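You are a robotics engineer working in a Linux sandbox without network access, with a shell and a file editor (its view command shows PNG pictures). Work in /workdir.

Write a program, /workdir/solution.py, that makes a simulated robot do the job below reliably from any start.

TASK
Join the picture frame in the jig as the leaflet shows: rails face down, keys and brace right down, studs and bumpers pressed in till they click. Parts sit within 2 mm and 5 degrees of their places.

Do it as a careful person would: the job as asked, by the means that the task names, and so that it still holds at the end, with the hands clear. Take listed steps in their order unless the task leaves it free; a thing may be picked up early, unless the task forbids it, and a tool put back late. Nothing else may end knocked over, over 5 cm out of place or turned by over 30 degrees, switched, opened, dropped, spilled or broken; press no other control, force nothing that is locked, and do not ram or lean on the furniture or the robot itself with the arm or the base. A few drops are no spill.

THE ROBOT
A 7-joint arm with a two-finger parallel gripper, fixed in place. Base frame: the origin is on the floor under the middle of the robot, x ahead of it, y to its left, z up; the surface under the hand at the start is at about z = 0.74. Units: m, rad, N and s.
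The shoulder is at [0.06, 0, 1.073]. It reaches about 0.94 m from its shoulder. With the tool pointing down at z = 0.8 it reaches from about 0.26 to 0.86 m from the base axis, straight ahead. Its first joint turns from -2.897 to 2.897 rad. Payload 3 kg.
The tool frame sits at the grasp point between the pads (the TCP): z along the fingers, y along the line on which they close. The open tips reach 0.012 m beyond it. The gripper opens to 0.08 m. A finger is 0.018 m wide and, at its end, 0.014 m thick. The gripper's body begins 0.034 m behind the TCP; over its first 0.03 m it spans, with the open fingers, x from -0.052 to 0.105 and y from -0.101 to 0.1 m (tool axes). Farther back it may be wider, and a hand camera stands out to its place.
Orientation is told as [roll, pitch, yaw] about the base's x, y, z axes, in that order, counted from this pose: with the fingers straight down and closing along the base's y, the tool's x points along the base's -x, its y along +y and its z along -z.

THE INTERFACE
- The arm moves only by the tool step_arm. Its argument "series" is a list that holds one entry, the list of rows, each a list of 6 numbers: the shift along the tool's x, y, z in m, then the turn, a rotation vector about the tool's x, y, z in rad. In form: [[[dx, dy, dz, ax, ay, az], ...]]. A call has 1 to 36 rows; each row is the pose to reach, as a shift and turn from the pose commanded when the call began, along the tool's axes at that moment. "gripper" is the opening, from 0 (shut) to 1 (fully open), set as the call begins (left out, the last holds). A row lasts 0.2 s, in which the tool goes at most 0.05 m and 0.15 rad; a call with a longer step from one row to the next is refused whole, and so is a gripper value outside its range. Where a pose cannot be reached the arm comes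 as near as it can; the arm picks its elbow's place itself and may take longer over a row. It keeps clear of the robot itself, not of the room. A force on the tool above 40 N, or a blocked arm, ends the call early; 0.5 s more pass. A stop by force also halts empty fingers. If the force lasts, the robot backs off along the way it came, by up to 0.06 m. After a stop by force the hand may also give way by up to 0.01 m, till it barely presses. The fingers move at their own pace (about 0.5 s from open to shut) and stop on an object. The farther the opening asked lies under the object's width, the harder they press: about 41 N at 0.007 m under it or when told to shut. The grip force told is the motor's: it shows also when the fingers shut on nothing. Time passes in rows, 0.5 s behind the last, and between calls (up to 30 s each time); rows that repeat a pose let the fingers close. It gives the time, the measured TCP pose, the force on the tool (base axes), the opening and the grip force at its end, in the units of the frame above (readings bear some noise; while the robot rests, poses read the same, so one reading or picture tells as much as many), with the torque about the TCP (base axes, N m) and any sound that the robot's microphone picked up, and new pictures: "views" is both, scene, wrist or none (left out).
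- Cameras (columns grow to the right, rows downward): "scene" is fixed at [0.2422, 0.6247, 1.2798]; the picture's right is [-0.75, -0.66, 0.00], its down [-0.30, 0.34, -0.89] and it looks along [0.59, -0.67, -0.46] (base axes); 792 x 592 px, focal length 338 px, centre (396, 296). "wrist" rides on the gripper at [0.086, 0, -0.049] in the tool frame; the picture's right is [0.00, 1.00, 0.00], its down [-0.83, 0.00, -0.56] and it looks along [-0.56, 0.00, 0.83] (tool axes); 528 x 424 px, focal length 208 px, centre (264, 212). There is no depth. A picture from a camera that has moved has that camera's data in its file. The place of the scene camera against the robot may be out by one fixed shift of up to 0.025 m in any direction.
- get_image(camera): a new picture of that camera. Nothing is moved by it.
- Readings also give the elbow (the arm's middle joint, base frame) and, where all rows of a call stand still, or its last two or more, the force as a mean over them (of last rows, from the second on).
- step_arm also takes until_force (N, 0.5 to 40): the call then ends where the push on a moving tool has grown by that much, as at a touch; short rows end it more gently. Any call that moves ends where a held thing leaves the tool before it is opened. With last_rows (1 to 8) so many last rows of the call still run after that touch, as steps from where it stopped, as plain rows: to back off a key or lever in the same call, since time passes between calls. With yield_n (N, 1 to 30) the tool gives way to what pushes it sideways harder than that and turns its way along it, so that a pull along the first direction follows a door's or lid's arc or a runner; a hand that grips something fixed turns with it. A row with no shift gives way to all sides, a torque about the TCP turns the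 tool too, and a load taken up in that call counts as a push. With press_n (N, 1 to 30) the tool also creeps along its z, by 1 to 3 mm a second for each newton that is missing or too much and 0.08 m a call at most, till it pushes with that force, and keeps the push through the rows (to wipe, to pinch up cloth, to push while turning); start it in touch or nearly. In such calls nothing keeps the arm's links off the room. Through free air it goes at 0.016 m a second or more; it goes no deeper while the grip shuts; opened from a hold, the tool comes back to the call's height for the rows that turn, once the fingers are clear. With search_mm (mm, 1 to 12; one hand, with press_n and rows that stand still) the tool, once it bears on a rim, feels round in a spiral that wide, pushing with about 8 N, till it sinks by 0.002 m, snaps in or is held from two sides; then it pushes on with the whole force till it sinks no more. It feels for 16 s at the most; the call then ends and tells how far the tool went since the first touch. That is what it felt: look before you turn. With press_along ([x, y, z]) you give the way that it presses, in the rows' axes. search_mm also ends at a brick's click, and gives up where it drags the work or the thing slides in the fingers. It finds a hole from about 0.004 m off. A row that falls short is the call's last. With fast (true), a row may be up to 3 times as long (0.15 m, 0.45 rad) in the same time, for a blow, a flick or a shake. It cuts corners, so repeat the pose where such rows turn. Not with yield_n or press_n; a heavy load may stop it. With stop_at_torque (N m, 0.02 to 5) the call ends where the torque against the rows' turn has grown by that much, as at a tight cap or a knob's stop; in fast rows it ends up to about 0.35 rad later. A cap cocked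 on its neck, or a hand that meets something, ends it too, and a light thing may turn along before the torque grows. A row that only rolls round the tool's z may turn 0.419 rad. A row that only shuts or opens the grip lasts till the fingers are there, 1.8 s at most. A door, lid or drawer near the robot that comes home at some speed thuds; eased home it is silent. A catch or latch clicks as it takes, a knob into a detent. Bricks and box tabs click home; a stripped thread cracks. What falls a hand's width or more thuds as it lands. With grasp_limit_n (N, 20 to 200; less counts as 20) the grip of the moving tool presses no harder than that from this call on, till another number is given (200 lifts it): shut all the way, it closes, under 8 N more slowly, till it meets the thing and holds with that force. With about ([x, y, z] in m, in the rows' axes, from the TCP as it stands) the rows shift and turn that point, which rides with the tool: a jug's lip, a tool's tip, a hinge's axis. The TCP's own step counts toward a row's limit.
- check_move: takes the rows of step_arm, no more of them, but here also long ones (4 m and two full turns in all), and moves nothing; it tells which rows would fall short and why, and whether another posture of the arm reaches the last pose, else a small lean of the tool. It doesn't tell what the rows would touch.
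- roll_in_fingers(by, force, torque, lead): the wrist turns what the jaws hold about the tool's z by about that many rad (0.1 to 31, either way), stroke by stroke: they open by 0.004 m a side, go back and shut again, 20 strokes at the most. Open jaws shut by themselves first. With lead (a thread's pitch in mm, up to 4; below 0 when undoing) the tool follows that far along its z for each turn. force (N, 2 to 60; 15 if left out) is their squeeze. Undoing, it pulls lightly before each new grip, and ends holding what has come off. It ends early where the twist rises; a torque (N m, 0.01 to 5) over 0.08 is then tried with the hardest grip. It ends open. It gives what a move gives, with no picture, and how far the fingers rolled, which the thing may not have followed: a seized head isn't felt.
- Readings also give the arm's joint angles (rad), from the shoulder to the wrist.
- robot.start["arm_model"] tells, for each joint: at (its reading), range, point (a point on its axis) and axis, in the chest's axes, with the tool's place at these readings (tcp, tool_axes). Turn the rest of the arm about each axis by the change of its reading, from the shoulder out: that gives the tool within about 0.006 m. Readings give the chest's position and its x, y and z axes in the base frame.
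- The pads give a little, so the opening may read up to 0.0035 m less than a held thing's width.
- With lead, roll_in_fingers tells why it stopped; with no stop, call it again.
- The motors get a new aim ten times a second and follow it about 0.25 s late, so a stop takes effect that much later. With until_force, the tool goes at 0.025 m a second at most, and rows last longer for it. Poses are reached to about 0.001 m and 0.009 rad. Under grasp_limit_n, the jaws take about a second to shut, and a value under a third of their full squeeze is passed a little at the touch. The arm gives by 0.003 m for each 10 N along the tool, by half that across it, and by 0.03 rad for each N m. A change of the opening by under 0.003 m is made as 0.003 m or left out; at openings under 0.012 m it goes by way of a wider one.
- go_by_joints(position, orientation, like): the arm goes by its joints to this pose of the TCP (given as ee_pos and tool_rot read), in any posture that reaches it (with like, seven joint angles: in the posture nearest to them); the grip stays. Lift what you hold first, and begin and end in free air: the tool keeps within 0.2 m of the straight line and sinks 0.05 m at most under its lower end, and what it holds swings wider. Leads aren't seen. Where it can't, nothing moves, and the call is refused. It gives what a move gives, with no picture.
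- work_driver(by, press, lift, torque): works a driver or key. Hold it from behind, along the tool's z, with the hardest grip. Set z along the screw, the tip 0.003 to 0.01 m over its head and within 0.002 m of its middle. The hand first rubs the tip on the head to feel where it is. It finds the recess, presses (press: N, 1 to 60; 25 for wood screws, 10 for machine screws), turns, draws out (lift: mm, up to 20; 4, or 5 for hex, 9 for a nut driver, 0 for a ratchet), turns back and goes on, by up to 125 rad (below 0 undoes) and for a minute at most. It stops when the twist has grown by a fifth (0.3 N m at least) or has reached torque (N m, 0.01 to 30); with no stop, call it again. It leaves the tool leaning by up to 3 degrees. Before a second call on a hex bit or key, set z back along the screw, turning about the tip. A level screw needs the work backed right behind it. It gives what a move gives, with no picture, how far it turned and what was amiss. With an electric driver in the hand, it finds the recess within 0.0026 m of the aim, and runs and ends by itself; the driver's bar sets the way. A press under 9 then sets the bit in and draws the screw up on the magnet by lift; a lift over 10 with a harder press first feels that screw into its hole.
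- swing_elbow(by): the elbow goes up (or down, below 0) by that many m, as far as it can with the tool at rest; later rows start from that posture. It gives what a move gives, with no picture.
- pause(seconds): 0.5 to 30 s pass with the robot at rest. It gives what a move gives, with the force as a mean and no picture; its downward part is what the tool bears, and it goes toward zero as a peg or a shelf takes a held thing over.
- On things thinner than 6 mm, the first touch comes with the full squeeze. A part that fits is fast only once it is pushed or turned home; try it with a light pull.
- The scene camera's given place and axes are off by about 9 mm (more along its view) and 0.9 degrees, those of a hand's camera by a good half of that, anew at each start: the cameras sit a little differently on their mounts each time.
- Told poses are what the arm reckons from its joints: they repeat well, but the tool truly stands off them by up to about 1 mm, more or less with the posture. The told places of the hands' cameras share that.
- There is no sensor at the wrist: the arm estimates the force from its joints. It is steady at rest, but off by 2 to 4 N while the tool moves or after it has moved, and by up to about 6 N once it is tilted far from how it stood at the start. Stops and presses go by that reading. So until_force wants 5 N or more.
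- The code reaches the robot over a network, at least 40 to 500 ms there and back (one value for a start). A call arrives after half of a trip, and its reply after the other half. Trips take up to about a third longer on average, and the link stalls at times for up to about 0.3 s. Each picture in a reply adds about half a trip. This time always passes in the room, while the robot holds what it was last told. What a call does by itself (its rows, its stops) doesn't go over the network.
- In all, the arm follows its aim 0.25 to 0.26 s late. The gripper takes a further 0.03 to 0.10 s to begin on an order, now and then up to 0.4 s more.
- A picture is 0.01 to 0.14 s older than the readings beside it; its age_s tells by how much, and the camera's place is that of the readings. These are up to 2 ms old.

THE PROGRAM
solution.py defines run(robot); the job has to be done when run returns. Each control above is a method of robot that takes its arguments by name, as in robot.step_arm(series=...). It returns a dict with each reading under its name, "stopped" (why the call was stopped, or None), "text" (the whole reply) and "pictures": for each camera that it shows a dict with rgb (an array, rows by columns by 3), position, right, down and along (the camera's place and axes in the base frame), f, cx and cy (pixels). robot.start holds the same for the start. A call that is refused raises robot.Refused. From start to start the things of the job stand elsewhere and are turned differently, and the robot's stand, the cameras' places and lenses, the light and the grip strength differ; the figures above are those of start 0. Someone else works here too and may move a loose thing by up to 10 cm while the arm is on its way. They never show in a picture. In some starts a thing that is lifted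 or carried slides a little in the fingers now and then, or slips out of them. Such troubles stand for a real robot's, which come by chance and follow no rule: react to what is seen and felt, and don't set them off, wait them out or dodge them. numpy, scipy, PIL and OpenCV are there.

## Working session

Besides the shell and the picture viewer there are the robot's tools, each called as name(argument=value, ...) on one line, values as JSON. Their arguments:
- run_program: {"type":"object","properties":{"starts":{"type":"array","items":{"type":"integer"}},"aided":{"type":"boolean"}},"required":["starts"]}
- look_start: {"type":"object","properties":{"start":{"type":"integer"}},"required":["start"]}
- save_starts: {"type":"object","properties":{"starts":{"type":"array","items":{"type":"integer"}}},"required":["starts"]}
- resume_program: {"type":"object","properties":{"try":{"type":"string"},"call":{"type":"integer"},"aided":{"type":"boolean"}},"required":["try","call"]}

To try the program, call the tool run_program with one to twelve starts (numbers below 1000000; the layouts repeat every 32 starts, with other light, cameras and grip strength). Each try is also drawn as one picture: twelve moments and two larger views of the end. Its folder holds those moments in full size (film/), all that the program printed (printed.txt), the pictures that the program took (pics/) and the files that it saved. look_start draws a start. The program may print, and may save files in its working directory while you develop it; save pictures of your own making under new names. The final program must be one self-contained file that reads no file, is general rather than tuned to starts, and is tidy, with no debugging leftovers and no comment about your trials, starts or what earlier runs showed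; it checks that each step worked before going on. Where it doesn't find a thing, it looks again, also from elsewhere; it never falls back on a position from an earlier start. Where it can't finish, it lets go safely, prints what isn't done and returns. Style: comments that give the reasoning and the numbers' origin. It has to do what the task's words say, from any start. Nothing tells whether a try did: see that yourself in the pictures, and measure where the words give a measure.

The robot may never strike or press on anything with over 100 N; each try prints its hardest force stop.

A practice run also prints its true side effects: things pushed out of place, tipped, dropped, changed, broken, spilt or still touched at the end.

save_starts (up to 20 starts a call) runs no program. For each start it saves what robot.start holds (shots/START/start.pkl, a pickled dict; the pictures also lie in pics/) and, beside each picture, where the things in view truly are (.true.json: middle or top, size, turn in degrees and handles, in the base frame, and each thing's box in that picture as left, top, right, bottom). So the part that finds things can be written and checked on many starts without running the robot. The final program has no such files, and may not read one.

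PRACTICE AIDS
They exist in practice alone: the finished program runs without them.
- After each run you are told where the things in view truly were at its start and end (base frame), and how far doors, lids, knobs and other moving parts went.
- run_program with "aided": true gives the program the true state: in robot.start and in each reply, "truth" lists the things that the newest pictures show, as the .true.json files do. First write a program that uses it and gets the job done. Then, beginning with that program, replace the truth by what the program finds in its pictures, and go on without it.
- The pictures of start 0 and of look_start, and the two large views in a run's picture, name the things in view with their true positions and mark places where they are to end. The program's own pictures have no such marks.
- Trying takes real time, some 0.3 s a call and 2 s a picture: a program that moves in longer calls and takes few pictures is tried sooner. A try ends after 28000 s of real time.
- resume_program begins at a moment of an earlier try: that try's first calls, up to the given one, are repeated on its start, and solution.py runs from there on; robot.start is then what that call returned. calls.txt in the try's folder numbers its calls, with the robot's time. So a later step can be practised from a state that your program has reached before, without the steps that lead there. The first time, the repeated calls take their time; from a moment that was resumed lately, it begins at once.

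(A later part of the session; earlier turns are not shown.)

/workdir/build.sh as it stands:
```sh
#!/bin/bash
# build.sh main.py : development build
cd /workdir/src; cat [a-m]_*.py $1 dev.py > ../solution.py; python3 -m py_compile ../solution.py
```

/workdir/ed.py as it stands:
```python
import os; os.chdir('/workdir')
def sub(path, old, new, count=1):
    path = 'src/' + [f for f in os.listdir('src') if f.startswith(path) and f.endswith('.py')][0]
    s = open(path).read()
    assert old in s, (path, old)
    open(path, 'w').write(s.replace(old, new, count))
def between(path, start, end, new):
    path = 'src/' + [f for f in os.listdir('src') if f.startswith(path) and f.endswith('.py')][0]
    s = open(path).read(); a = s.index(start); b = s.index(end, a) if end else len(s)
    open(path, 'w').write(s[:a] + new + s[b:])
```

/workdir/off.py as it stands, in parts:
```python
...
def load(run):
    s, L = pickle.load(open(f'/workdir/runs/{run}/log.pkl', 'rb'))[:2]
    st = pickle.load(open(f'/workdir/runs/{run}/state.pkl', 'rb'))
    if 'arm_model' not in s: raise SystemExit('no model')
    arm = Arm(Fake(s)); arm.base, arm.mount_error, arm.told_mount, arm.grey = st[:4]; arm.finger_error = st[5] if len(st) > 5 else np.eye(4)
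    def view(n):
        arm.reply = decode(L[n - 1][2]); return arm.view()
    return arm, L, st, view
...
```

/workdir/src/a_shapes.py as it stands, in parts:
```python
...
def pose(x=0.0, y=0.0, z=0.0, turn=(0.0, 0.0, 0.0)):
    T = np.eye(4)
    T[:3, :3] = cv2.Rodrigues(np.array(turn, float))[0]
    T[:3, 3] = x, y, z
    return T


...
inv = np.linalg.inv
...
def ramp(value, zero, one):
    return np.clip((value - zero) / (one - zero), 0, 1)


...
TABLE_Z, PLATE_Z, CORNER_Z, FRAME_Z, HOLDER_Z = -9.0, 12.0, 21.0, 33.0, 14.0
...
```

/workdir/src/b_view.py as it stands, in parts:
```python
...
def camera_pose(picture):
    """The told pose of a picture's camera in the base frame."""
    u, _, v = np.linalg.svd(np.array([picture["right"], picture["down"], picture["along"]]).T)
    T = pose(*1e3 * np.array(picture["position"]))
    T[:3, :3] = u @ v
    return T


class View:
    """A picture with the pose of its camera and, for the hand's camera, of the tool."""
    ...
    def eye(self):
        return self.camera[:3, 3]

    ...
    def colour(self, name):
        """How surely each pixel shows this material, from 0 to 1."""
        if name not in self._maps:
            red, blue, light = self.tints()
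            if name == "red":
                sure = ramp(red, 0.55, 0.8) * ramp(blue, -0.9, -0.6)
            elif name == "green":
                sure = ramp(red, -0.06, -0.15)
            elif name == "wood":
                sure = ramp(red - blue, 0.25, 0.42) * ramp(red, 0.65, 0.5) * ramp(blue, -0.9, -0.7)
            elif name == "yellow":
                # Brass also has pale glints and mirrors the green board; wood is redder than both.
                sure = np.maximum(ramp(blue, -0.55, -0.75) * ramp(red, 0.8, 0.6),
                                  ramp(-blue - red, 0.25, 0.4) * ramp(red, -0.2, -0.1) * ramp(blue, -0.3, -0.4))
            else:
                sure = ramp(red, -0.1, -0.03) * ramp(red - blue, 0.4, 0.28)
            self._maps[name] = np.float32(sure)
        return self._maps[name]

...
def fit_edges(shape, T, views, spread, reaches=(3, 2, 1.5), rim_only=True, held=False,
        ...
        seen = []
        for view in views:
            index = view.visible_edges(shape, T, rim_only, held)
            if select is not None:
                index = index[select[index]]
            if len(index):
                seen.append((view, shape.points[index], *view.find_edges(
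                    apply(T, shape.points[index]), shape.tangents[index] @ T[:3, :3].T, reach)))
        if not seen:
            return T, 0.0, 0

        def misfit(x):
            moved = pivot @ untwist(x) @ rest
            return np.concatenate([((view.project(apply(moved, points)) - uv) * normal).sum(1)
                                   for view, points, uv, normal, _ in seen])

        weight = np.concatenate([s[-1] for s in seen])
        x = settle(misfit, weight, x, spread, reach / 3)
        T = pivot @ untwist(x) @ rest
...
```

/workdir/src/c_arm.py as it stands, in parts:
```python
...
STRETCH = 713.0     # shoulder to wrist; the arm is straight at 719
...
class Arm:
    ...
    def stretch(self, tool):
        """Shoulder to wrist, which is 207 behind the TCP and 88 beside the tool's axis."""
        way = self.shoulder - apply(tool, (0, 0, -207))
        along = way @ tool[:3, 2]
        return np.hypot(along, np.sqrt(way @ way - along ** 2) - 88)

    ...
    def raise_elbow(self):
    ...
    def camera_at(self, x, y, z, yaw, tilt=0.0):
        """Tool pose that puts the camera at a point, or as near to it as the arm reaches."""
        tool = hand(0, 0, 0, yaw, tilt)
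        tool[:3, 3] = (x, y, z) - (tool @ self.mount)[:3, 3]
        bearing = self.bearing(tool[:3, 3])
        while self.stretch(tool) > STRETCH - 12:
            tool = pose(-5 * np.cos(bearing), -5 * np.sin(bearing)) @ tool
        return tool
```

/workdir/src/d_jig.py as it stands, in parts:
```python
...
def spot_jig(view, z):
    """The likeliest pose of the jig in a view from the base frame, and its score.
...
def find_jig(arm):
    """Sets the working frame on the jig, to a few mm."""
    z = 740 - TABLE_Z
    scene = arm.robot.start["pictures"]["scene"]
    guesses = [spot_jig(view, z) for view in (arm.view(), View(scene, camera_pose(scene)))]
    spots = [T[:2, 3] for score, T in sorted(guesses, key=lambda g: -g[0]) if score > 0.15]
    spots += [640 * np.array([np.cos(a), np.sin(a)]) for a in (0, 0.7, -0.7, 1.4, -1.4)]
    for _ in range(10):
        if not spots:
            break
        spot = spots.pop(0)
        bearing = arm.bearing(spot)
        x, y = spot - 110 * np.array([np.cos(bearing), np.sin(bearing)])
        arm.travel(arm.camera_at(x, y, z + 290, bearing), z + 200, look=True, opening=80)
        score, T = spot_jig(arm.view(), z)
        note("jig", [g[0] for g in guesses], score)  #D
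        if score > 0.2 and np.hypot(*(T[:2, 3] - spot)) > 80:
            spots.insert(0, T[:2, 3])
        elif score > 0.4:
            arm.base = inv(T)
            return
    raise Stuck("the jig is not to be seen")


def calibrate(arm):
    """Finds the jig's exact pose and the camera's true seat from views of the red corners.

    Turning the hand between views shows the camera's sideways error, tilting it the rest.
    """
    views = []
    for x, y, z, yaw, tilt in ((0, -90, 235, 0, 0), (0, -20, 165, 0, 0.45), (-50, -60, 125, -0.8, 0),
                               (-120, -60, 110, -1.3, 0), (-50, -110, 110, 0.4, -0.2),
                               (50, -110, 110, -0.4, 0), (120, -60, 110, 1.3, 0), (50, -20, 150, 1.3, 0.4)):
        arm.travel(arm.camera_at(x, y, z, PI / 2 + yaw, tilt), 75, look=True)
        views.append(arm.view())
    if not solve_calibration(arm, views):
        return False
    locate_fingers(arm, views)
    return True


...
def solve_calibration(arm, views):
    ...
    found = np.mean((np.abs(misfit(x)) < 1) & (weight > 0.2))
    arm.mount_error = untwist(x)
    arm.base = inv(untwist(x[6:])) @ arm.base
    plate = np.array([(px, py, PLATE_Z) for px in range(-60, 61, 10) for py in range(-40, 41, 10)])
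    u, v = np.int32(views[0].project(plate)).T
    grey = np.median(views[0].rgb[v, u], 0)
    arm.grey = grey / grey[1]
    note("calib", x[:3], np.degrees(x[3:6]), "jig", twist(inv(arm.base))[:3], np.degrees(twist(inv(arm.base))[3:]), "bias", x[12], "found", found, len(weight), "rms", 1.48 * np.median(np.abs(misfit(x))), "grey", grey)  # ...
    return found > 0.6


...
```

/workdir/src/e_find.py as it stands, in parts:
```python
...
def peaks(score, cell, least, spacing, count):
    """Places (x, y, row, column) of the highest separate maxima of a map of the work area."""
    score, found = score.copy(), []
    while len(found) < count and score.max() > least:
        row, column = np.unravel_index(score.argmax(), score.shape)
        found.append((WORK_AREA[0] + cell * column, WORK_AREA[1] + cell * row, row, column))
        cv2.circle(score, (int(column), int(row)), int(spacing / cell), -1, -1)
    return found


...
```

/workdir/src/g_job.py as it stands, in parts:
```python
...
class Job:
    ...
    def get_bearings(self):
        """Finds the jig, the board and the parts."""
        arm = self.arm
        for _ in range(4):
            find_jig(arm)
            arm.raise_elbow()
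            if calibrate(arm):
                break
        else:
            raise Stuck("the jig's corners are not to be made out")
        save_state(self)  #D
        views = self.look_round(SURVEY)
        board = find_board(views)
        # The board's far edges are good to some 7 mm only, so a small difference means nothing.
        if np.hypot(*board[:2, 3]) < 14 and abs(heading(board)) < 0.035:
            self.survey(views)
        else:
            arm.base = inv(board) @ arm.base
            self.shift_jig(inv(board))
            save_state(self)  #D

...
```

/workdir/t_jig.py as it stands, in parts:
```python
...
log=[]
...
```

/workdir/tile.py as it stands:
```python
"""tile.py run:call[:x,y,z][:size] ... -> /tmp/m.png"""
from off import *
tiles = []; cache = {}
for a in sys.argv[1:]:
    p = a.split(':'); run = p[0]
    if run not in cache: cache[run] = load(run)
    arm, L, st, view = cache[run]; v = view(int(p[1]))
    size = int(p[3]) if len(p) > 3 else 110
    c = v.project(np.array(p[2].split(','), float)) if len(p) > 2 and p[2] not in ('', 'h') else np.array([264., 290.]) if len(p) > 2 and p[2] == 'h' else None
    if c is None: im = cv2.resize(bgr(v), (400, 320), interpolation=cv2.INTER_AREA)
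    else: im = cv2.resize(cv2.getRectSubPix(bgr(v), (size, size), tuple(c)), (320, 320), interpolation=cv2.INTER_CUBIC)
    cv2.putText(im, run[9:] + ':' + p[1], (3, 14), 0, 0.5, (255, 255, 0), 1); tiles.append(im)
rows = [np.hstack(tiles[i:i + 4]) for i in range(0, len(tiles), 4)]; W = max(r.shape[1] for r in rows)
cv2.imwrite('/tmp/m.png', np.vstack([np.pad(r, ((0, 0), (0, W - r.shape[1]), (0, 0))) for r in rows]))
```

View /tmp/m.png

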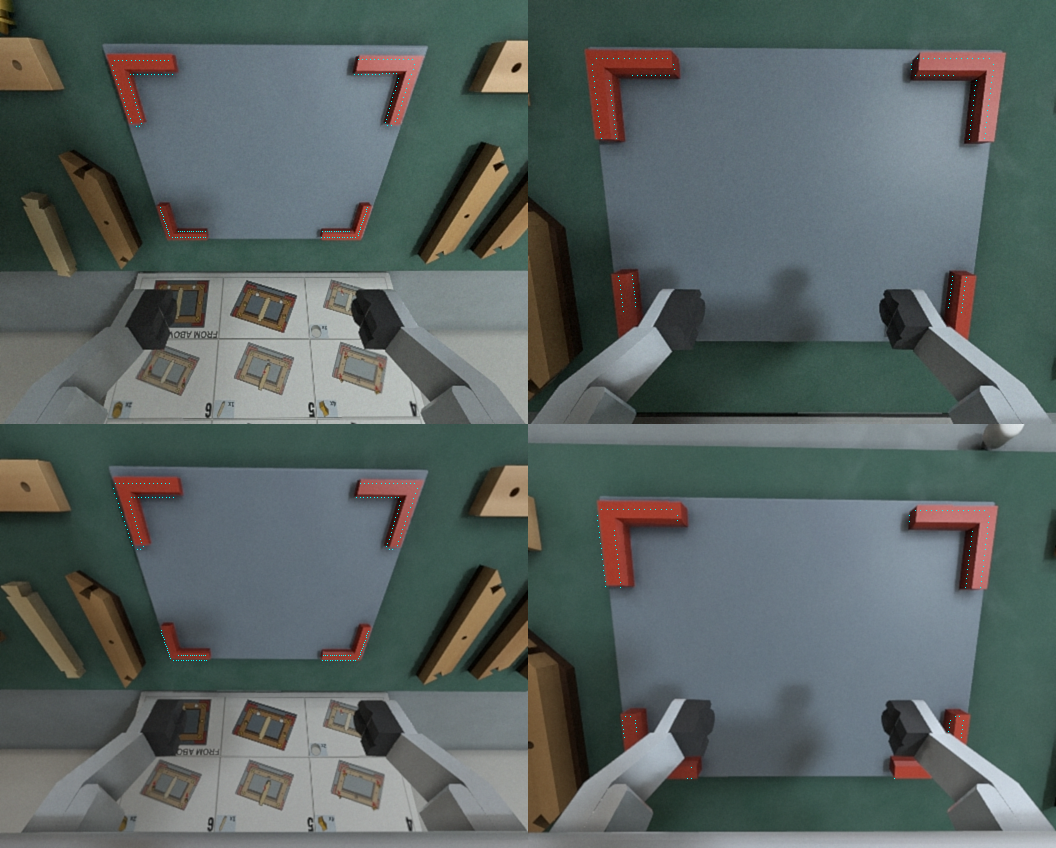

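```bash
cd /workdir && sed -i 's/^def note(\*a): OUT.append(\(.*\))$/import off\noff.note = lambda *a: OUT.append(" ".join(off._fmt(x) for x in a))/' t_calib.py && python - <<'EOF'
from ed import *
sub('b_', '''                sure = ramp(red, 0.55, 0.8) * ramp(blue, -0.9, -0.6)
''', '''                # Glare turns it pink; wood is as red as that, but lacks blue.
                sure = ramp(red + 0.7 * blue, 0.2, 0.42) * ramp(red, 0.15, 0.3)
''')
EOF
./build.sh; time python t_calib.py '01[3-7]_*' 3
```

```text
0 bad of 184
real	1m53.501s
user	3m44.345s
sys	0m0.757s
```

```bash
cd /workdir && python - <<'EOF'
from ed import *
sub('d_', '''    z = 740 - TABLE_Z
''', '''    arm.base, arm.mount_error, arm.grey = np.eye(4), np.eye(4), None
    z = 740 - TABLE_Z
''')
sub('c_', '''        while self.stretch(tool) > STRETCH - 12:
            tool = pose(-5 * np.cos(bearing), -5 * np.sin(bearing)) @ tool
''', '''        for _ in range(100):
            if self.stretch(tool) > STRETCH - 12:
                tool = pose(-5 * np.cos(bearing), -5 * np.sin(bearing)) @ tool
''')
sub('d_', '''def calibrate(arm):
    """Finds the jig's exact pose and the camera's true seat from views of the red corners.

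    Turning the hand between views shows the camera's sideways error, tilting it the rest.
    """
''', '''def calibrate(arm, least):
    """Finds the jig's exact pose and the camera's true seat from views of the red corners.
    Returns whether the share `least` of their edges then lies where it should.

    Turning the hand between views shows the camera's sideways error, tilting it the rest.
    """
''')
sub('d_', '''    if not solve_calibration(arm, views):
''', '''    if solve_calibration(arm, views) < least:
''')
sub('d_', '''        if not seen:
            return False
''', '''        if not seen:
            return 0.0
''')
sub('d_', "    return found > 0.6\n", "    return found\n")
sub('g_', '''        for _ in range(4):
            find_jig(arm)
            arm.raise_elbow()
            if calibrate(arm):
''', '''        # A right fit explains nine tenths of the edges; one that sits on wrong edges, about half.
        for least in (0.85, 0.8, 0.75, 0.7):
            find_jig(arm)
            arm.raise_elbow()
            if calibrate(arm, least):
''')
EOF
./build.sh; cat t_jig.py | head -20; ls shots | wc -l; python - <<'EOF'
from off import *
import json, os
S0 = pickle.load(open('runs/017_start46/log.pkl', 'rb'))[0]
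out=[]
for d in sorted(glob.glob('runs/01[3-7]_*')):
    try: st = pickle.load(open(d+'/state.pkl','rb'))
    except Exception: continue
    true = inv(st[0])[:2,3]; r=[]
    for cam in ('scene','wrist'):
        p = json.load(open(f'{d}/pics/000_{cam}.json')); p['rgb']=cv2.imread(f'{d}/pics/000_{cam}.png')[...,::-1]
        s,T = spot_jig(View(p, camera_pose(p)), 749); r.append((s, np.hypot(*(T[:2,3]-true))))
    out.append('%s %.2f/%.0f %.2f/%.0f' % (d[14:], *r[0], *r[1]))
print(' | '.join(out))
EOF
```

```text
from off import *
import re
log=[]
import off; off.note=lambda *a: log.append(a)
for run in sys.argv[1:]:
    arm,L,st,view=load(run); seats=all_seats(); k=0; out=[]
    T=open(f'runs/{run}/notes.txt').read().splitlines()
    for i,l in enumerate(T):
        w=l.split()
        if len(w)<3: continue
        n=int(w[0][1:])
        tag=None
        if w[1]=='SEATED':
            k+=1; tag='s'
        elif w[1]=='MISHAP' and 'sit right' in l: k-=1
        elif w[1]=='in' and L[n-1][2]['pictures']:
            v=view(n)
            if abs(v.tool[0,3])<150 and abs(v.tool[1,3])<110: tag='h'
        if tag:
            v=view(n)
32
0 0.78/19 0.83/2 | 1 0.78/16 0.80/5 | 13 0.82/4 0.84/8 | 15 0.74/18 0.83/6 | 2 0.58/20 0.84/10 | 4 0.85/5 0.44/3 | 5 0.83/5 0.87/6 | 6 0.73/20 0.82/11 | 11 0.86/18 0.81/8 | 12 0.78/11 0.83/1 | 20 0.77/8 0.44/5 | 21 0.83/5 0.82/10 | 26 0.80/5 0.84/4 | 27 0.85/17 0.83/6 | 28 0.84/3 0.81/12 | 7 0.81/14 0.84/13 | 10 0.75/19 0.81/3 | 11 0.86/23 0.81/3 | 27 0.85/17 0.83/6 | 28 0.84/3 0.81/12 | 29 0.83/16 0.80/5 | 3 0.82/17 0.82/9 | 8 0.86/20 0.41/11 | 9 0.83/20 0.76/6 | 17 0.76/11 0.82/4 | 18 0.76/17 0.84/9 | 19 0.79/18 0.69/8 | 22 0.75/10 0.62/1 | 23 0.80/13 0.84/9 | 24 0.84/11 0.51/3 | 25 0.78/19 0.82/8 | 30 0.80/8 0.83/3 | 31 0.85/7 0.81/6 |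 32 0.83/8 0.78/5 | 33 0.70/24 0.82/5 | 34 0.77/14 0.83/3 | 36 0.78/6 0.43/9 | 37 0.78/16 0.87/5 | 38 0.79/14 0.64/3 | 40 0.84/5 0.31/19 | 43 0.77/7 0.86/5 | 45 0.76/8 0.89/7 | 46 0.78/24 0.84/1 | 47 0.81/15 0.58/8 | 48 0.73/6 0.43/5
```

```bash
cd /workdir && for d in runs/01[67]_*; do awk -v d=$(basename $d) '/ hold /{h=$0} / grip /{g=$3" "$4" "$5} /  run /{r=$0} /slipped out/{sub(/cost.*/,"",h); sub(/.*->/,"",r); print substr(d,10), h, "| g", g, "|", substr(r,1,25), substr(r, index(r,"}")+1, 50)}' $d/notes.txt | tr -s ' '; done
```

```text
18 #159 hold key direct [0. 0. 5.5] yaw 40.82 tilt 0.00 open 34.00 | g 19.10 20.00 22.40 | [186.94 47.02 57.73] [ stopped in row 7: the held thing left the tool; t
18 #170 hold key indirect [0. 0. 5.5] yaw -47.82 tilt 0.00 open 25.01 | g 9.90 11.01 22.20 | [222.77 32.05 48.95] [ stopped in row 8: the held thing left the tool; t
34 #55 hold short rail direct [-0. 0. 1.] yaw 161.59 tilt -0.09 open 41 | g 26.70 27 31.40 | [-227.64 51.69 58.51 stopped in row 5: the held thing left the tool; t
34 #210 hold stud indirect [-0.06 -4. 5.7 ] yaw 93.35 tilt 0.00 open 35.51 | g 16.00 21.51 30.90 | [179.19 -63.57 43.57] [ stopped in row 4: the held thing left the tool; t
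38 #55 hold short rail direct [ 0. -0. 1.] yaw 160.14 tilt -0.09 open 41 | g 26.60 27 40.30 | [-193.92 37.03 59.69 stopped in row 11: the held thing left the tool; 
38 #122 hold key direct [-0. 0. 5.5] yaw 42.50 tilt 0.00 open 34.00 | g 18.70 20.00 40.10 | [ 96.84 -24.51 59.29] [ stopped in row 9: the held thing left the tool; t
38 #229 hold stud indirect [ 1.14 -0. 9.31] yaw 169.66 tilt -29.79 open 29.60 | g 14.80 15.60 40.30 | [253.7 69.47 46.28] [ stopped in row 8: the held thing left the tool; t
45 #166 hold brace direct [0. 0. 5.5] yaw 56.67 tilt -0.02 open 36 | g 21.30 22 21.80 | [231.13 114.26 54.02] [ stopped in row 5: the held thing left the tool; t
47 #172 hold brace direct [31.1 0. 26.5] yaw -112.23 tilt 28.52 open 36 | g 21.00 22 40.00 | [101.59 72.74 65.13] [ stopped in row 14: the held thing left the tool; 
47 #256 hold stud direct [4.58 0. 7.27] yaw 209.05 tilt -29.79 open 29.60 | g 14.50 15.60 40.20 | [176.08 34.25 69.26] [ stopped in row 9: the held thing left the tool; t
48 #220 hold brace direct [0. 0. 5.5] yaw -5.47 tilt -0.20 open 36 | g 20.90 22 27.50 | [-0.1 1.64 63.05] [-0. stopped in row 2: the held thing left the tool; t
```

run_program(starts=[46,48,16,49,63,58])

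```text
start 46: the program ran to its end; ended at 705 s after 292 calls; force stops 1, the hardest at 40 N; side effects: none; picture: runs/019_start46/film.png
truly, at the start (base frame, m): bottom rail middle [0.621, 0.291, 0.759], turned -165.0 degrees; plain rail middle [0.625, 0.196, 0.759], turned 0.0 degrees; short rail middle [0.665, 0.121, 0.759], turned 0.0 degrees; short rail middle [0.675, -0.324, 0.759], turned 0.0 degrees; dovetail key middle [0.61, -0.515, 0.768], turned -90.0 degrees; dovetail key middle [0.66, -0.515, 0.768], turned -90.0 degrees; pine brace middle [0.714, -0.425, 0.756], turned 77.0 degrees; hanging stud middle [0.482, -0.338, 0.757], turned 157.0 degrees; rubber bumper middle [0.416, 0.126, 0.75], turned -25.0 degrees; rubber bumper middle [0.421, 0.047, 0.75], turned 27.0 degrees; corner jig middle [0.605, -0.13, 0.759], turned -90.0 degrees; green work board middle [0.625, -0.13, 0.751], turned -90.0 degrees
truly, at the end (base frame, m): bottom rail middle [0.538, -0.131, 0.771], turned -90.0 degrees; plain rail middle [0.675, -0.131, 0.771], turned 90.0 degrees; short rail middle [0.606, -0.031, 0.771], turned 180.0 degrees; short rail middle [0.606, -0.23, 0.771], turned 0.0 degrees; dovetail key middle [0.538, -0.032, 0.775], turned -134.0 degrees; dovetail key middle [0.537, -0.23, 0.775], turned -43.0 degrees; dovetail key middle [0.675, -0.032, 0.775], turned -45.0 degrees; dovetail key middle [0.675, -0.23, 0.775], turned -135.0 degrees; pine brace middle [0.606, -0.131, 0.775], turned 90.0 degrees; hanging stud middle [0.606, -0.029, 0.786], turned 51.0 degrees; rubber bumper middle [0.535, -0.193, 0.784], turned -57.0 degrees; hanging stud middle [0.606, -0.232, 0.786], turned -111.0 degrees; rubber bumper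 middle [0.535, -0.069, 0.784], turned 11.0 degrees; corner jig middle [0.606, -0.13, 0.759], turned -90.0 degrees; green work board middle [0.625, -0.13, 0.751], turned -90.0 degrees; joining leaflet middle [0.895, -0.13, 0.873], turned -90.0 degrees

start 48: the program ran to its end; ended at 629 s after 319 calls; force stops 1, the hardest at 40 N; side effects: none; picture: runs/019_start48/film.png
truly, at the start (base frame, m): bottom rail middle [0.215, 0.81, 0.759], turned 45.0 degrees; plain rail middle [0.268, 0.757, 0.759], turned 45.0 degrees; short rail middle [0.349, 0.733, 0.759], turned 45.0 degrees; short rail middle [0.671, 0.425, 0.759], turned 45.0 degrees; dovetail key middle [0.689, 0.173, 0.768], turned -45.0 degrees; dovetail key middle [0.725, 0.209, 0.768], turned -45.0 degrees; dovetail key middle [0.76, 0.244, 0.768], turned -45.0 degrees; dovetail key middle [0.795, 0.279, 0.768], turned -45.0 degrees; pine brace middle [0.735, 0.361, 0.756], turned -45.0 degrees; hanging stud middle [0.548, 0.247, 0.757], turned 66.0 degrees; hanging stud middle [0.646, 0.156, 0.757], turned 176.0 degrees
truly, at the end (base frame, m): bottom rail middle [0.437, 0.465, 0.771], turned -45.0 degrees; plain rail middle [0.534, 0.562, 0.771], turned 135.0 degrees; short rail middle [0.415, 0.584, 0.771], turned -135.0 degrees; short rail middle [0.556, 0.443, 0.771], turned 45.0 degrees; dovetail key middle [0.507, 0.395, 0.775], turned 0.0 degrees; dovetail key middle [0.367, 0.535, 0.775], turned -90.0 degrees; dovetail key middle [0.604, 0.492, 0.775], turned -87.0 degrees; dovetail key middle [0.464, 0.632, 0.775], turned 0.0 degrees; pine brace middle [0.485, 0.514, 0.775], turned -45.0 degrees; hanging stud middle [0.413, 0.585, 0.786], turned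 160.0 degrees; rubber bumper middle [0.479, 0.419, 0.784], turned -144.0 degrees; hanging stud middle [0.557, 0.442, 0.786], turned -54.0 degrees; rubber bumper middle [0.391, 0.507, 0.784], turned 25.0 degrees; corner jig middle [0.485, 0.513, 0.759], turned -45.0 degrees; green work board middle [0.499, 0.527, 0.751], turned -45.0 degrees; joining leaflet middle [0.689, 0.718, 0.873], turned -45.0 degrees
Trying again: the key is not where it was.
Trying again: the part slipped out of the fingers.

start 16: the program ran to its end; ended at 648 s after 316 calls; force stops 0; side effects: none; picture: runs/019_start16/film.png
truly, at the start (base frame, m): bottom rail middle [0.215, 0.81, 0.759], turned 45.0 degrees; plain rail middle [0.268, 0.757, 0.759], turned 45.0 degrees; short rail middle [0.349, 0.733, 0.759], turned 45.0 degrees; short rail middle [0.671, 0.425, 0.759], turned 45.0 degrees; dovetail key middle [0.689, 0.174, 0.768], turned -45.0 degrees; dovetail key middle [0.725, 0.209, 0.768], turned -45.0 degrees; dovetail key middle [0.76, 0.244, 0.768], turned -45.0 degrees; dovetail key middle [0.795, 0.28, 0.768], turned -45.0 degrees; pine brace middle [0.735, 0.361, 0.756], turned -45.0 degrees; hanging stud middle [0.548, 0.248, 0.757], turned 66.0 degrees; rubber bumper middle [0.194, 0.569, 0.75], turned -113.0 degrees; hanging stud middle [0.646, 0.156, 0.757], turned 176.0 degrees; rubber bumper middle [0.277, 0.502, 0.75], turned 39.0 degrees
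truly, at the end (base frame, m): bottom rail middle [0.436, 0.465, 0.771], turned -45.0 degrees; plain rail middle [0.533, 0.562, 0.771], turned 135.0 degrees; short rail middle [0.414, 0.584, 0.771], turned -135.0 degrees; short rail middle [0.555, 0.444, 0.771], turned 45.0 degrees; dovetail key middle [0.366, 0.535, 0.775], turned -90.0 degrees; dovetail key middle [0.506, 0.395, 0.775], turned -1.0 degrees; dovetail key middle [0.463, 0.633, 0.775], turned 1.0 degrees; dovetail key middle [0.603, 0.492, 0.775], turned -90.0 degrees; pine brace middle [0.484, 0.514, 0.775], turned -45.0 degrees; hanging stud middle [0.413, 0.586, 0.786], turned 128.0 degrees; rubber bumper middle [0.478, 0.42, 0.784], turned -143.0 degrees; hanging stud middle [0.557, 0.442, 0.786], turned -20.0 degrees; rubber bumper middle [0.39, 0.507, 0.784], turned 24.0 degrees; corner jig middle [0.484, 0.513, 0.759], turned -45.0 degrees; green work board middle [0.498, 0.527, 0.751], turned -45.0 degrees; joining leaflet middle [0.689, 0.718, 0.873], turned -45.0 degrees
Trying again: the short rail is not where it was.
Trying again: the fingers met something beside the stud.

start 49: the program ran to its end; ended at 701 s after 341 calls; force stops 0; side effects: none; picture: runs/019_start49/film.png
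truly, at the start (base frame, m): bottom rail middle [0.179, 0.846, 0.759], turned 45.0 degrees; plain rail middle [0.232, 0.793, 0.759], turned 45.0 degrees; short rail middle [0.314, 0.768, 0.759], turned 45.0 degrees; short rail middle [0.636, 0.461, 0.759], turned 45.0 degrees; dovetail key middle [0.654, 0.209, 0.768], turned -45.0 degrees; dovetail key middle [0.689, 0.244, 0.768], turned -45.0 degrees; dovetail key middle [0.725, 0.28, 0.768], turned -45.0 degrees; dovetail key middle [0.76, 0.315, 0.768], turned -45.0 degrees; pine brace middle [0.732, 0.424, 0.756], turned -57.0 degrees; hanging stud middle [0.516, 0.307, 0.757], turned -111.0 degrees; rubber bumper middle [0.195, 0.636, 0.759], turned 16.0 degrees; hanging stud middle [0.596, 0.319, 0.757], turned -21.0 degrees; rubber bumper middle [0.23, 0.601, 0.759], turned 144.0 degrees; corner jig middle [0.449, 0.548, 0.759], turned -45.0 degrees; green work board middle [0.463, 0.562, 0.751], turned -45.0 degrees
truly, at the end (base frame, m): bottom rail middle [0.401, 0.501, 0.771], turned -45.0 degrees; plain rail middle [0.499, 0.597, 0.771], turned 135.0 degrees; short rail middle [0.379, 0.619, 0.771], turned -135.0 degrees; short rail middle [0.52, 0.479, 0.771], turned 45.0 degrees; dovetail key middle [0.428, 0.668, 0.775], turned -1.0 degrees; dovetail key middle [0.33, 0.571, 0.775], turned -91.0 degrees; dovetail key middle [0.471, 0.43, 0.775], turned -4.0 degrees; dovetail key middle [0.569, 0.527, 0.775], turned -90.0 degrees; pine brace middle [0.45, 0.549, 0.775], turned -45.0 degrees; hanging stud middle [0.378, 0.621, 0.786], turned 155.0 degrees; rubber bumper middle [0.443, 0.455, 0.784], turned 122.0 degrees; hanging stud middle [0.522, 0.477, 0.786], turned -51.0 degrees; rubber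 bumper middle [0.355, 0.543, 0.784], turned 130.0 degrees; corner jig middle [0.449, 0.549, 0.759], turned -45.0 degrees; green work board middle [0.463, 0.562, 0.751], turned -45.0 degrees; joining leaflet middle [0.654, 0.753, 0.873], turned -45.0 degrees
Trying again: the short rail is not where it was.
Trying again: what looked like a key is a stud.
Trying again: what looked like a key is a stud.
Trying again: what looked like a key is a stud.
Trying again: what looked like a key is a stud.

start 63: the program ran to its end; ended at 657 s after 310 calls; force stops 0; side effects: none; picture: runs/019_start63/film.png
truly, at the start (base frame, m): bottom rail middle [0.625, 0.571, 0.759], turned 0.0 degrees; plain rail middle [0.625, 0.496, 0.759], turned 0.0 degrees; short rail middle [0.695, 0.418, 0.759], turned 165.0 degrees; short rail middle [0.675, -0.024, 0.759], turned 0.0 degrees; dovetail key middle [0.51, -0.215, 0.768], turned -90.0 degrees; dovetail key middle [0.56, -0.215, 0.768], turned -90.0 degrees; dovetail key middle [0.61, -0.215, 0.768], turned -90.0 degrees; dovetail key middle [0.66, -0.215, 0.768], turned -90.0 degrees; pine brace middle [0.741, -0.164, 0.756], turned 31.0 degrees; hanging stud middle [0.489, -0.016, 0.757], turned 64.0 degrees; rubber bumper middle [0.515, 0.435, 0.764], turned -90.0 degrees; hanging stud middle [0.536, -0.172, 0.757], turned -90.0 degrees; rubber bumper middle [0.514, 0.356, 0.759], turned -19.0 degrees; green work board middle [0.625, 0.17, 0.751], turned -90.0 degrees; corner jig middle [0.605, 0.17, 0.759], turned -90.0 degrees
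truly, at the end (base frame, m): bottom rail middle [0.537, 0.17, 0.771], turned -90.0 degrees; plain rail middle [0.675, 0.17, 0.771], turned 90.0 degrees; short rail middle [0.606, 0.269, 0.771], turned 180.0 degrees; short rail middle [0.606, 0.071, 0.771], turned 0.0 degrees; dovetail key middle [0.537, 0.071, 0.775], turned -45.0 degrees; dovetail key middle [0.537, 0.269, 0.775], turned 44.0 degrees; dovetail key middle [0.675, 0.269, 0.775], turned -45.0 degrees; dovetail key middle [0.674, 0.071, 0.775], turned -135.0 degrees; pine brace middle [0.606, 0.17, 0.775], turned 90.0 degrees; hanging stud middle [0.606, 0.272, 0.786], turned 81.0 degrees; rubber bumper middle [0.535, 0.108, 0.784], turned -120.0 degrees; hanging stud middle [0.606, 0.068, 0.786], turned -46.0 degrees; rubber bumper middle [0.535, 0.232, 0.784], turned 2.0 degrees; corner jig middle [0.605, 0.17, 0.759], turned -90.0 degrees; green work board middle [0.625, 0.17, 0.751], turned -90.0 degrees; joining leaflet middle [0.895, 0.17, 0.873], turned -90.0 degrees

start 58: the program ran to its end; ended at 774 s after 361 calls; force stops 0; side effects: none; picture: runs/019_start58/film.png
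truly, at the start (base frame, m): bottom rail middle [0.343, 0.701, 0.759], turned -132.0 degrees; plain rail middle [0.374, 0.651, 0.759], turned 45.0 degrees; short rail middle [0.455, 0.626, 0.759], turned 45.0 degrees; short rail middle [0.777, 0.319, 0.759], turned 45.0 degrees; dovetail key middle [0.795, 0.067, 0.768], turned -45.0 degrees; dovetail key middle [0.831, 0.103, 0.768], turned -45.0 degrees; dovetail key middle [0.866, 0.138, 0.768], turned -45.0 degrees; dovetail key middle [0.902, 0.173, 0.768], turned -45.0 degrees; pine brace middle [0.841, 0.255, 0.756], turned -45.0 degrees; hanging stud middle [0.524, 0.22, 0.748], turned -18.0 degrees; rubber bumper middle [0.279, 0.522, 0.759], turned -72.0 degrees; hanging stud middle [0.66, 0.113, 0.748], turned -148.0 degrees; rubber bumper middle [0.322, 0.489, 0.759], turned 118.0 degrees; corner jig middle [0.59, 0.407, 0.759], turned -45.0 degrees; green work board middle [0.605, 0.421, 0.751], turned -45.0 degrees
truly, at the end (base frame, m): bottom rail middle [0.543, 0.359, 0.771], turned -45.0 degrees; plain rail middle [0.641, 0.456, 0.771], turned 135.0 degrees; short rail middle [0.521, 0.477, 0.771], turned -135.0 degrees; short rail middle [0.662, 0.337, 0.771], turned 45.0 degrees; dovetail key middle [0.613, 0.288, 0.775], turned 1.0 degrees; dovetail key middle [0.473, 0.429, 0.775], turned -89.0 degrees; dovetail key middle [0.711, 0.386, 0.775], turned -91.0 degrees; dovetail key middle [0.57, 0.526, 0.775], turned -3.0 degrees; pine brace middle [0.592, 0.407, 0.775], turned 135.0 degrees; hanging stud middle [0.52, 0.479, 0.786], turned 109.0 degrees; rubber bumper middle [0.585, 0.313, 0.784], turned -105.0 degrees; hanging stud middle [0.664, 0.335, 0.786], turned -51.0 degrees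; rubber bumper middle [0.498, 0.401, 0.784], turned 118.0 degrees; corner jig middle [0.591, 0.407, 0.759], turned -45.0 degrees; green work board middle [0.605, 0.421, 0.751], turned -45.0 degrees; joining leaflet middle [0.795, 0.611, 0.873], turned -45.0 degrees
Trying again: the short rail is not where it was.
Trying again: the key is not where it was.
Trying again: what looked like a key is a stud.
Trying again: what looked like a key is a stud.
Trying again: the key is not where it was.
Trying again: the key is not where it was.
Trying again: what looked like a key is a stud.
Trying again: the key is not where it was.
Trying again: there is no room or reach for taking the key.
```

```bash
cd /workdir && ls runs/019_start49; for s in 49 58; do echo == $s; grep "found\|relocate key\|relocate stud\|MISHAP\|hold key\|left key\|push" runs/019_start$s/notes.txt | grep -v "rail\|brace\|bumper\|calib" | tr -s ' ' | cut -c1-125 | awk '!/hold key/ || n++<0' | head -48; done
```

```text
calls.txt
ck.pkl
film
film.png
log.pkl
notes.txt
pics
printed.txt
solution.py
state.pkl
== 49
#15 found key [385.17 54.15 18.89] 179.05 up 1.00 0.70 True
#15 found key [385.27 4.31 18.79] 179.67 up 1.00 0.74 True
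#15 found key [270.63 -56.79 10. ] 128.24 up -0.00 0.53 True
#15 found key [385.18 -45.86 18.91] -0.76 up 1.00 0.69 True
#15 found stud [386.99 -93.97 19.75] -179.00 up -0.00 0.25 True
#15 found stud [ 219.2 -123.14 7.87] -80.58 up -0.00 0.33 True
#96 relocate key [270.63 -56.79 10. ] -> stud [266.28 -59.09 7.86] -156.19 up 0.000 0.72
#96 MISHAP what looked like a key is a stud
#98 relocate key [385.18 -45.86 18.91] -> key [385.03 -45.48 19.08] -0.53 up 1.000 0.73
#99 relocate key [385.03 -45.48 19.08] -> key [385. -45.49 19.25] -0.29 up 1.000 0.82
#113 left key -1.64 [ 0.23 -0.59] []
#120 relocate key [385.27 4.31 18.79] -> key [385.27 4.26 19.3 ] 0.03 up 1.000 0.83
#121 relocate key [385.27 4.26 19.3 ] -> key [385.11 4.32 18.94] 179.99 up 1.000 0.85
#133 left key 0.14 [-0.67 0.65] []
#140 relocate key [385.17 54.15 18.89] -> key [385.46 54.56 19. ] 0.77 up 1.000 0.80
#141 relocate key [385.46 54.56 19. ] -> key [385.18 54.24 19.48] 0.12 up 1.000 0.80
#154 left key 0.28 [0.18 0.4 ] []
#166 found key [270.22 -55.54 9.97] 62.62 up 0.00 0.54 True
#166 found stud [387.55 -94.36 19.78] 179.57 up -0.00 0.28 True
#166 found stud [ 219.84 -123.05 7.9 ] 108.48 up 0.00 0.37 True
#167 relocate key [270.22 -55.54 9.97] -> stud [266.12 -59.34 7.86] 23.73 up -0.000 0.69
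#167 MISHAP what looked like a key is a stud
#174 found key [270.7 -55.98 10.02] 48.14 up 0.00 0.55 True
#174 found stud [387.55 -95.16 19.86] 168.90 up -0.00 0.25 True
#174 found stud [ 218.2 -123.78 7.82] 116.75 up 0.00 0.37 True
#175 relocate key [270.7 -55.98 10.02] -> stud [266.15 -59.05 7.84] 23.86 up -0.000 0.69
#175 MISHAP what looked like a key is a stud
#182 found key [270.35 -55.83 10.01] 61.36 up 0.00 0.54 True
#182 found stud [387.5 -95.14 24.22] -180.00 up -1.00 0.25 True
#182 found stud [ 219.59 -123.01 7.87] 107.91 up 0.00 0.34 True
#183 relocate key [270.35 -55.83 10.01] -> stud [266.11 -59.15 7.77] 24.09 up -0.000 0.70
#183 MISHAP what looked like a key is a stud
#192 found stud [270. -58. 7.8] 0.00 up 0.00 0.20 True
#192 found key [385.05 -95.79 19.22] 179.78 up 1.00 0.76 True
#192 found stud [ 218.53 -123.57 7.76] 117.80 up 0.00 0.35 True
#193 relocate key [385.05 -95.79 19.22] -> key [384.81 -95.39 19.04] -0.74 up 1.000 0.68
#194 relocate key [384.81 -95.39 19.04] -> key [384.86 -95.42 18.99] 179.44 up 1.000 0.78
#207 left key 0.31 [-0.7 0.62] []
#236 relocate stud [ 218.53 -123.57 7.76] -> stud [ 218.58 -123.03 7.85] -63.60 up -0.000 0.69
#237 relocate stud [ 218.58 -123.03 7.85] -> stud [ 218.45 -123.12 8.23] -63.75 up -0.000 0.68
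#259 relocate stud [270. -58. 7.8] -> stud [266.11 -59.05 7.9 ] 23.63 up -0.000 0.68
#260 relocate stud [266.11 -59.05 7.9 ] -> stud [266.06 -59.01 8.07] 23.62 up -0.000 0.59
#271 relocate stud [250. -20. 7.8] -> stud [249.48 -18.17 7.84] 82.37 up -0.001 0.70
#272 relocate stud [249.48 -18.17 7.84] -> stud [249.24 -18.11 8.33] 75.26 up -0.000 0.61
== 58
#15 found key [384.94 54.39 18.86] 1.31 up 1.00 0.70 True
#15 found key [384.88 4.48 18.77] 1.17 up 1.00 0.72 True
#15 found key [384.85 -45.49 18.86] 0.85 up 1.00 0.72 True
#15 found key [384.83 -95.34 19.03] 0.12 up 1.00 0.75 True
#15 found stud [ 256.74 -158.9 -1.15] 174.67 up 0.00 0.40 True
#15 found stud [ 84.38 -179.67 -1.02] 111.81 up -0.00 0.44 True
#97 relocate key [384.85 -45.49 18.86] -> key [384.87 -45.08 19.16] 0.64 up 1.000 0.80
#98 relocate key [384.87 -45.08 19.16] -> key [385.04 -44.94 18.84] 0.64 up 1.000 0.82
#109 left key -0.00 [-0.59 -0.18] []
#116 relocate key [384.83 -95.34 19.03] -> key [384.78 -95.08 19.22] 179.91 up 1.000 0.83
#117 relocate key [384.78 -95.08 19.22] -> key [384.91 -95.01 18.9 ] 0.30 up 1.000 0.84
#127 left key -0.47 [-0.67 0.37] []
#134 relocate key [384.94 54.39 18.86] -> key [380.37 48.1 19.06] 14.75 up 1.000 0.27
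#134 MISHAP the key is not where it was
#137 found key [385.01 54.4 18.96] 179.75 up 1.00 0.75 True
#138 relocate key [385.01 54.4 18.96] -> stud [387.25 57.12 19.8 ] -24.77 up -0.000 0.75
#138 MISHAP what looked like a key is a stud
#140 relocate key [384.88 4.48 18.77] -> key [384.87 4.72 19.08] 179.84 up 1.000 0.82
#141 relocate key [384.87 4.72 19.08] -> key [384.9 4.74 19.1 ] 0.84 up 1.000 0.81
#151 left key 0.04 [0.08 0.23] []
#163 found key [385.02 54.75 18.85] 0.36 up 1.00 0.69 True
#163 found stud [ 256.73 -158.82 -1.26] 174.22 up 0.00 0.40 True
#163 found stud [ 84.29 -179.33 -1.19] -68.21 up 0.00 0.46 True
#164 relocate key [385.02 54.75 18.85] -> stud [383.95 59.37 19.8 ] 59.73 up 0.000 0.81
#164 MISHAP what looked like a key is a stud
#171 found key [384.88 54.68 18.8 ] 2.18 up 1.00 0.70 True
#171 found stud [ 256.65 -158.72 -1.27] 174.53 up 0.00 0.45 True
#171 found stud [ 84.37 -179.37 -1.09] 111.94 up -0.00 0.48 True
#172 relocate key [384.88 54.68 18.8 ] -> key [378.85 46.38 18.98] 31.20 up 1.000 0.20
#172 MISHAP the key is not where it was
#175 found key [384.87 54.5 18.97] 1.33 up 1.00 0.70 True
#176 relocate key [384.87 54.5 18.97] -> key [380.74 47.32 19.04] -1.20 up 1.000 0.19
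#176 MISHAP the key is not where it was
#181 found key [385.11 54.67 18.99] 1.62 up 1.00 0.72 True
#182 relocate key [385.11 54.67 18.99] -> stud [378.98 48.54 19.84] -144.00 up -0.000 0.30
#182 MISHAP what looked like a key is a stud
#189 found key [384.66 54.55 18.9 ] 1.58 up 1.00 0.72 True
#189 found stud [ 256.49 -158.62 -1.13] -6.10 up -0.00 0.41 True
#189 found stud [ 84.52 -179.13 -1.11] 104.60 up -0.00 0.45 True
#190 relocate key [384.66 54.55 18.9 ] -> key [377.96 48.08 19.03] -0.42 up 1.000 0.03
#190 MISHAP the key is not where it was
#194 found key [384.84 54.46 18.96] 1.31 up 1.00 0.74 True
#195 relocate key [384.84 54.46 18.96] -> key [385.5 57.25 19.07] 27.94 up 1.000 0.58
#195 MISHAP there is no room or reach for taking the key
#198 relocate key [385.5 57.25 19.07] -> key [385.17 54.75 19.05] -0.69 up 1.000 0.72
#199 relocate key [385.17 54.75 19.05] -> key [384.77 54.29 19.65] -0.18 up 1.000 0.75
#212 left key -0.32 [-0.05 0.3 ] []
#250 relocate stud [ 84.52 -179.13 -1.11] -> stud [ 84.47 -178.91 -1.21] -68.67 up 0.000 0.60
```

```bash
cd /workdir && grep "^#13[34] \|^#19[5-9] " runs/019_start58/notes.txt | grep -v "fit\|SEAT" | cut -c1-150; python tile.py 019_start58:134 019_start58:134:385,55,19:80 019_start58:190:385,55,19:80 019_start58:198 >/dev/null
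```

```text
#133   run 5 [106.92  13.23  71.84] -> [106.58  12.95  71.53] [-1.00 -1.00 -1.00] 79.90 {'gripper': 1.0}  []
#133   jig [0.16 0.05] -0.25 0.98 54
#133 checkpoint
#133 hold key direct [2.75 0.   8.09] yaw 34.80 tilt -29.79 open 34.00 cost 6.31
#134   run 8 [313.84   8.13  59.7 ] -> [313.68   9.14  59.25] [-1.40 -0.30 -0.10] 79.90 {'gripper': 1.0}  []
#134 relocate key [384.94  54.39  18.86] -> key [380.37  48.1   19.06] 14.75 up 1.000 0.27
#134 MISHAP the key is not where it was
#134 checkpoint
#195   run 6 [313.75   8.2   59.81] -> [314.59   8.23  60.56] [0.30 -0.10 -1.10] 79.90 {'gripper': 1.0}  []
#195 relocate key [384.84  54.46  18.96] -> key [385.5   57.25  19.07] 27.94 up 1.000 0.58
#195 MISHAP there is no room or reach for taking the key
#195 checkpoint
#196   run 1 [314.59   8.23  80.  ] -> [314.44   9.07  79.26] [-0.20 0.20 -1.00] 79.90 {}  []
#197   run 5 [300.   0. 150.] -> [300.06  -0.18 150.24] [0.30 -0.30 -1.10] 79.90 {}  []
#198   run 5 [348.24 -11.32  59.91] -> [348.23 -11.68  59.97] [0.10 0.00 -1.20] 79.90 {'gripper': 1.0}  []
#198 relocate key [385.5   57.25  19.07] -> key [385.17  54.75  19.05] -0.69 up 1.000 0.72
#198 hold key direct [2.75 0.   8.09] yaw 32.79 tilt -29.79 open 34.00 cost 6.09
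#199   run 11 [385.15  53.11  64.43] -> [385.43  53.99  63.94] [1.90 -0.80 0.00] 79.90 {}  []
#199 relocate key [385.17  54.75  19.05] -> key [384.77  54.29  19.65] -0.18 up 1.000 0.75
#199 hold key direct [2.75 0.   8.09] yaw 33.30 tilt -29.79 open 34.00 cost 6.03
```

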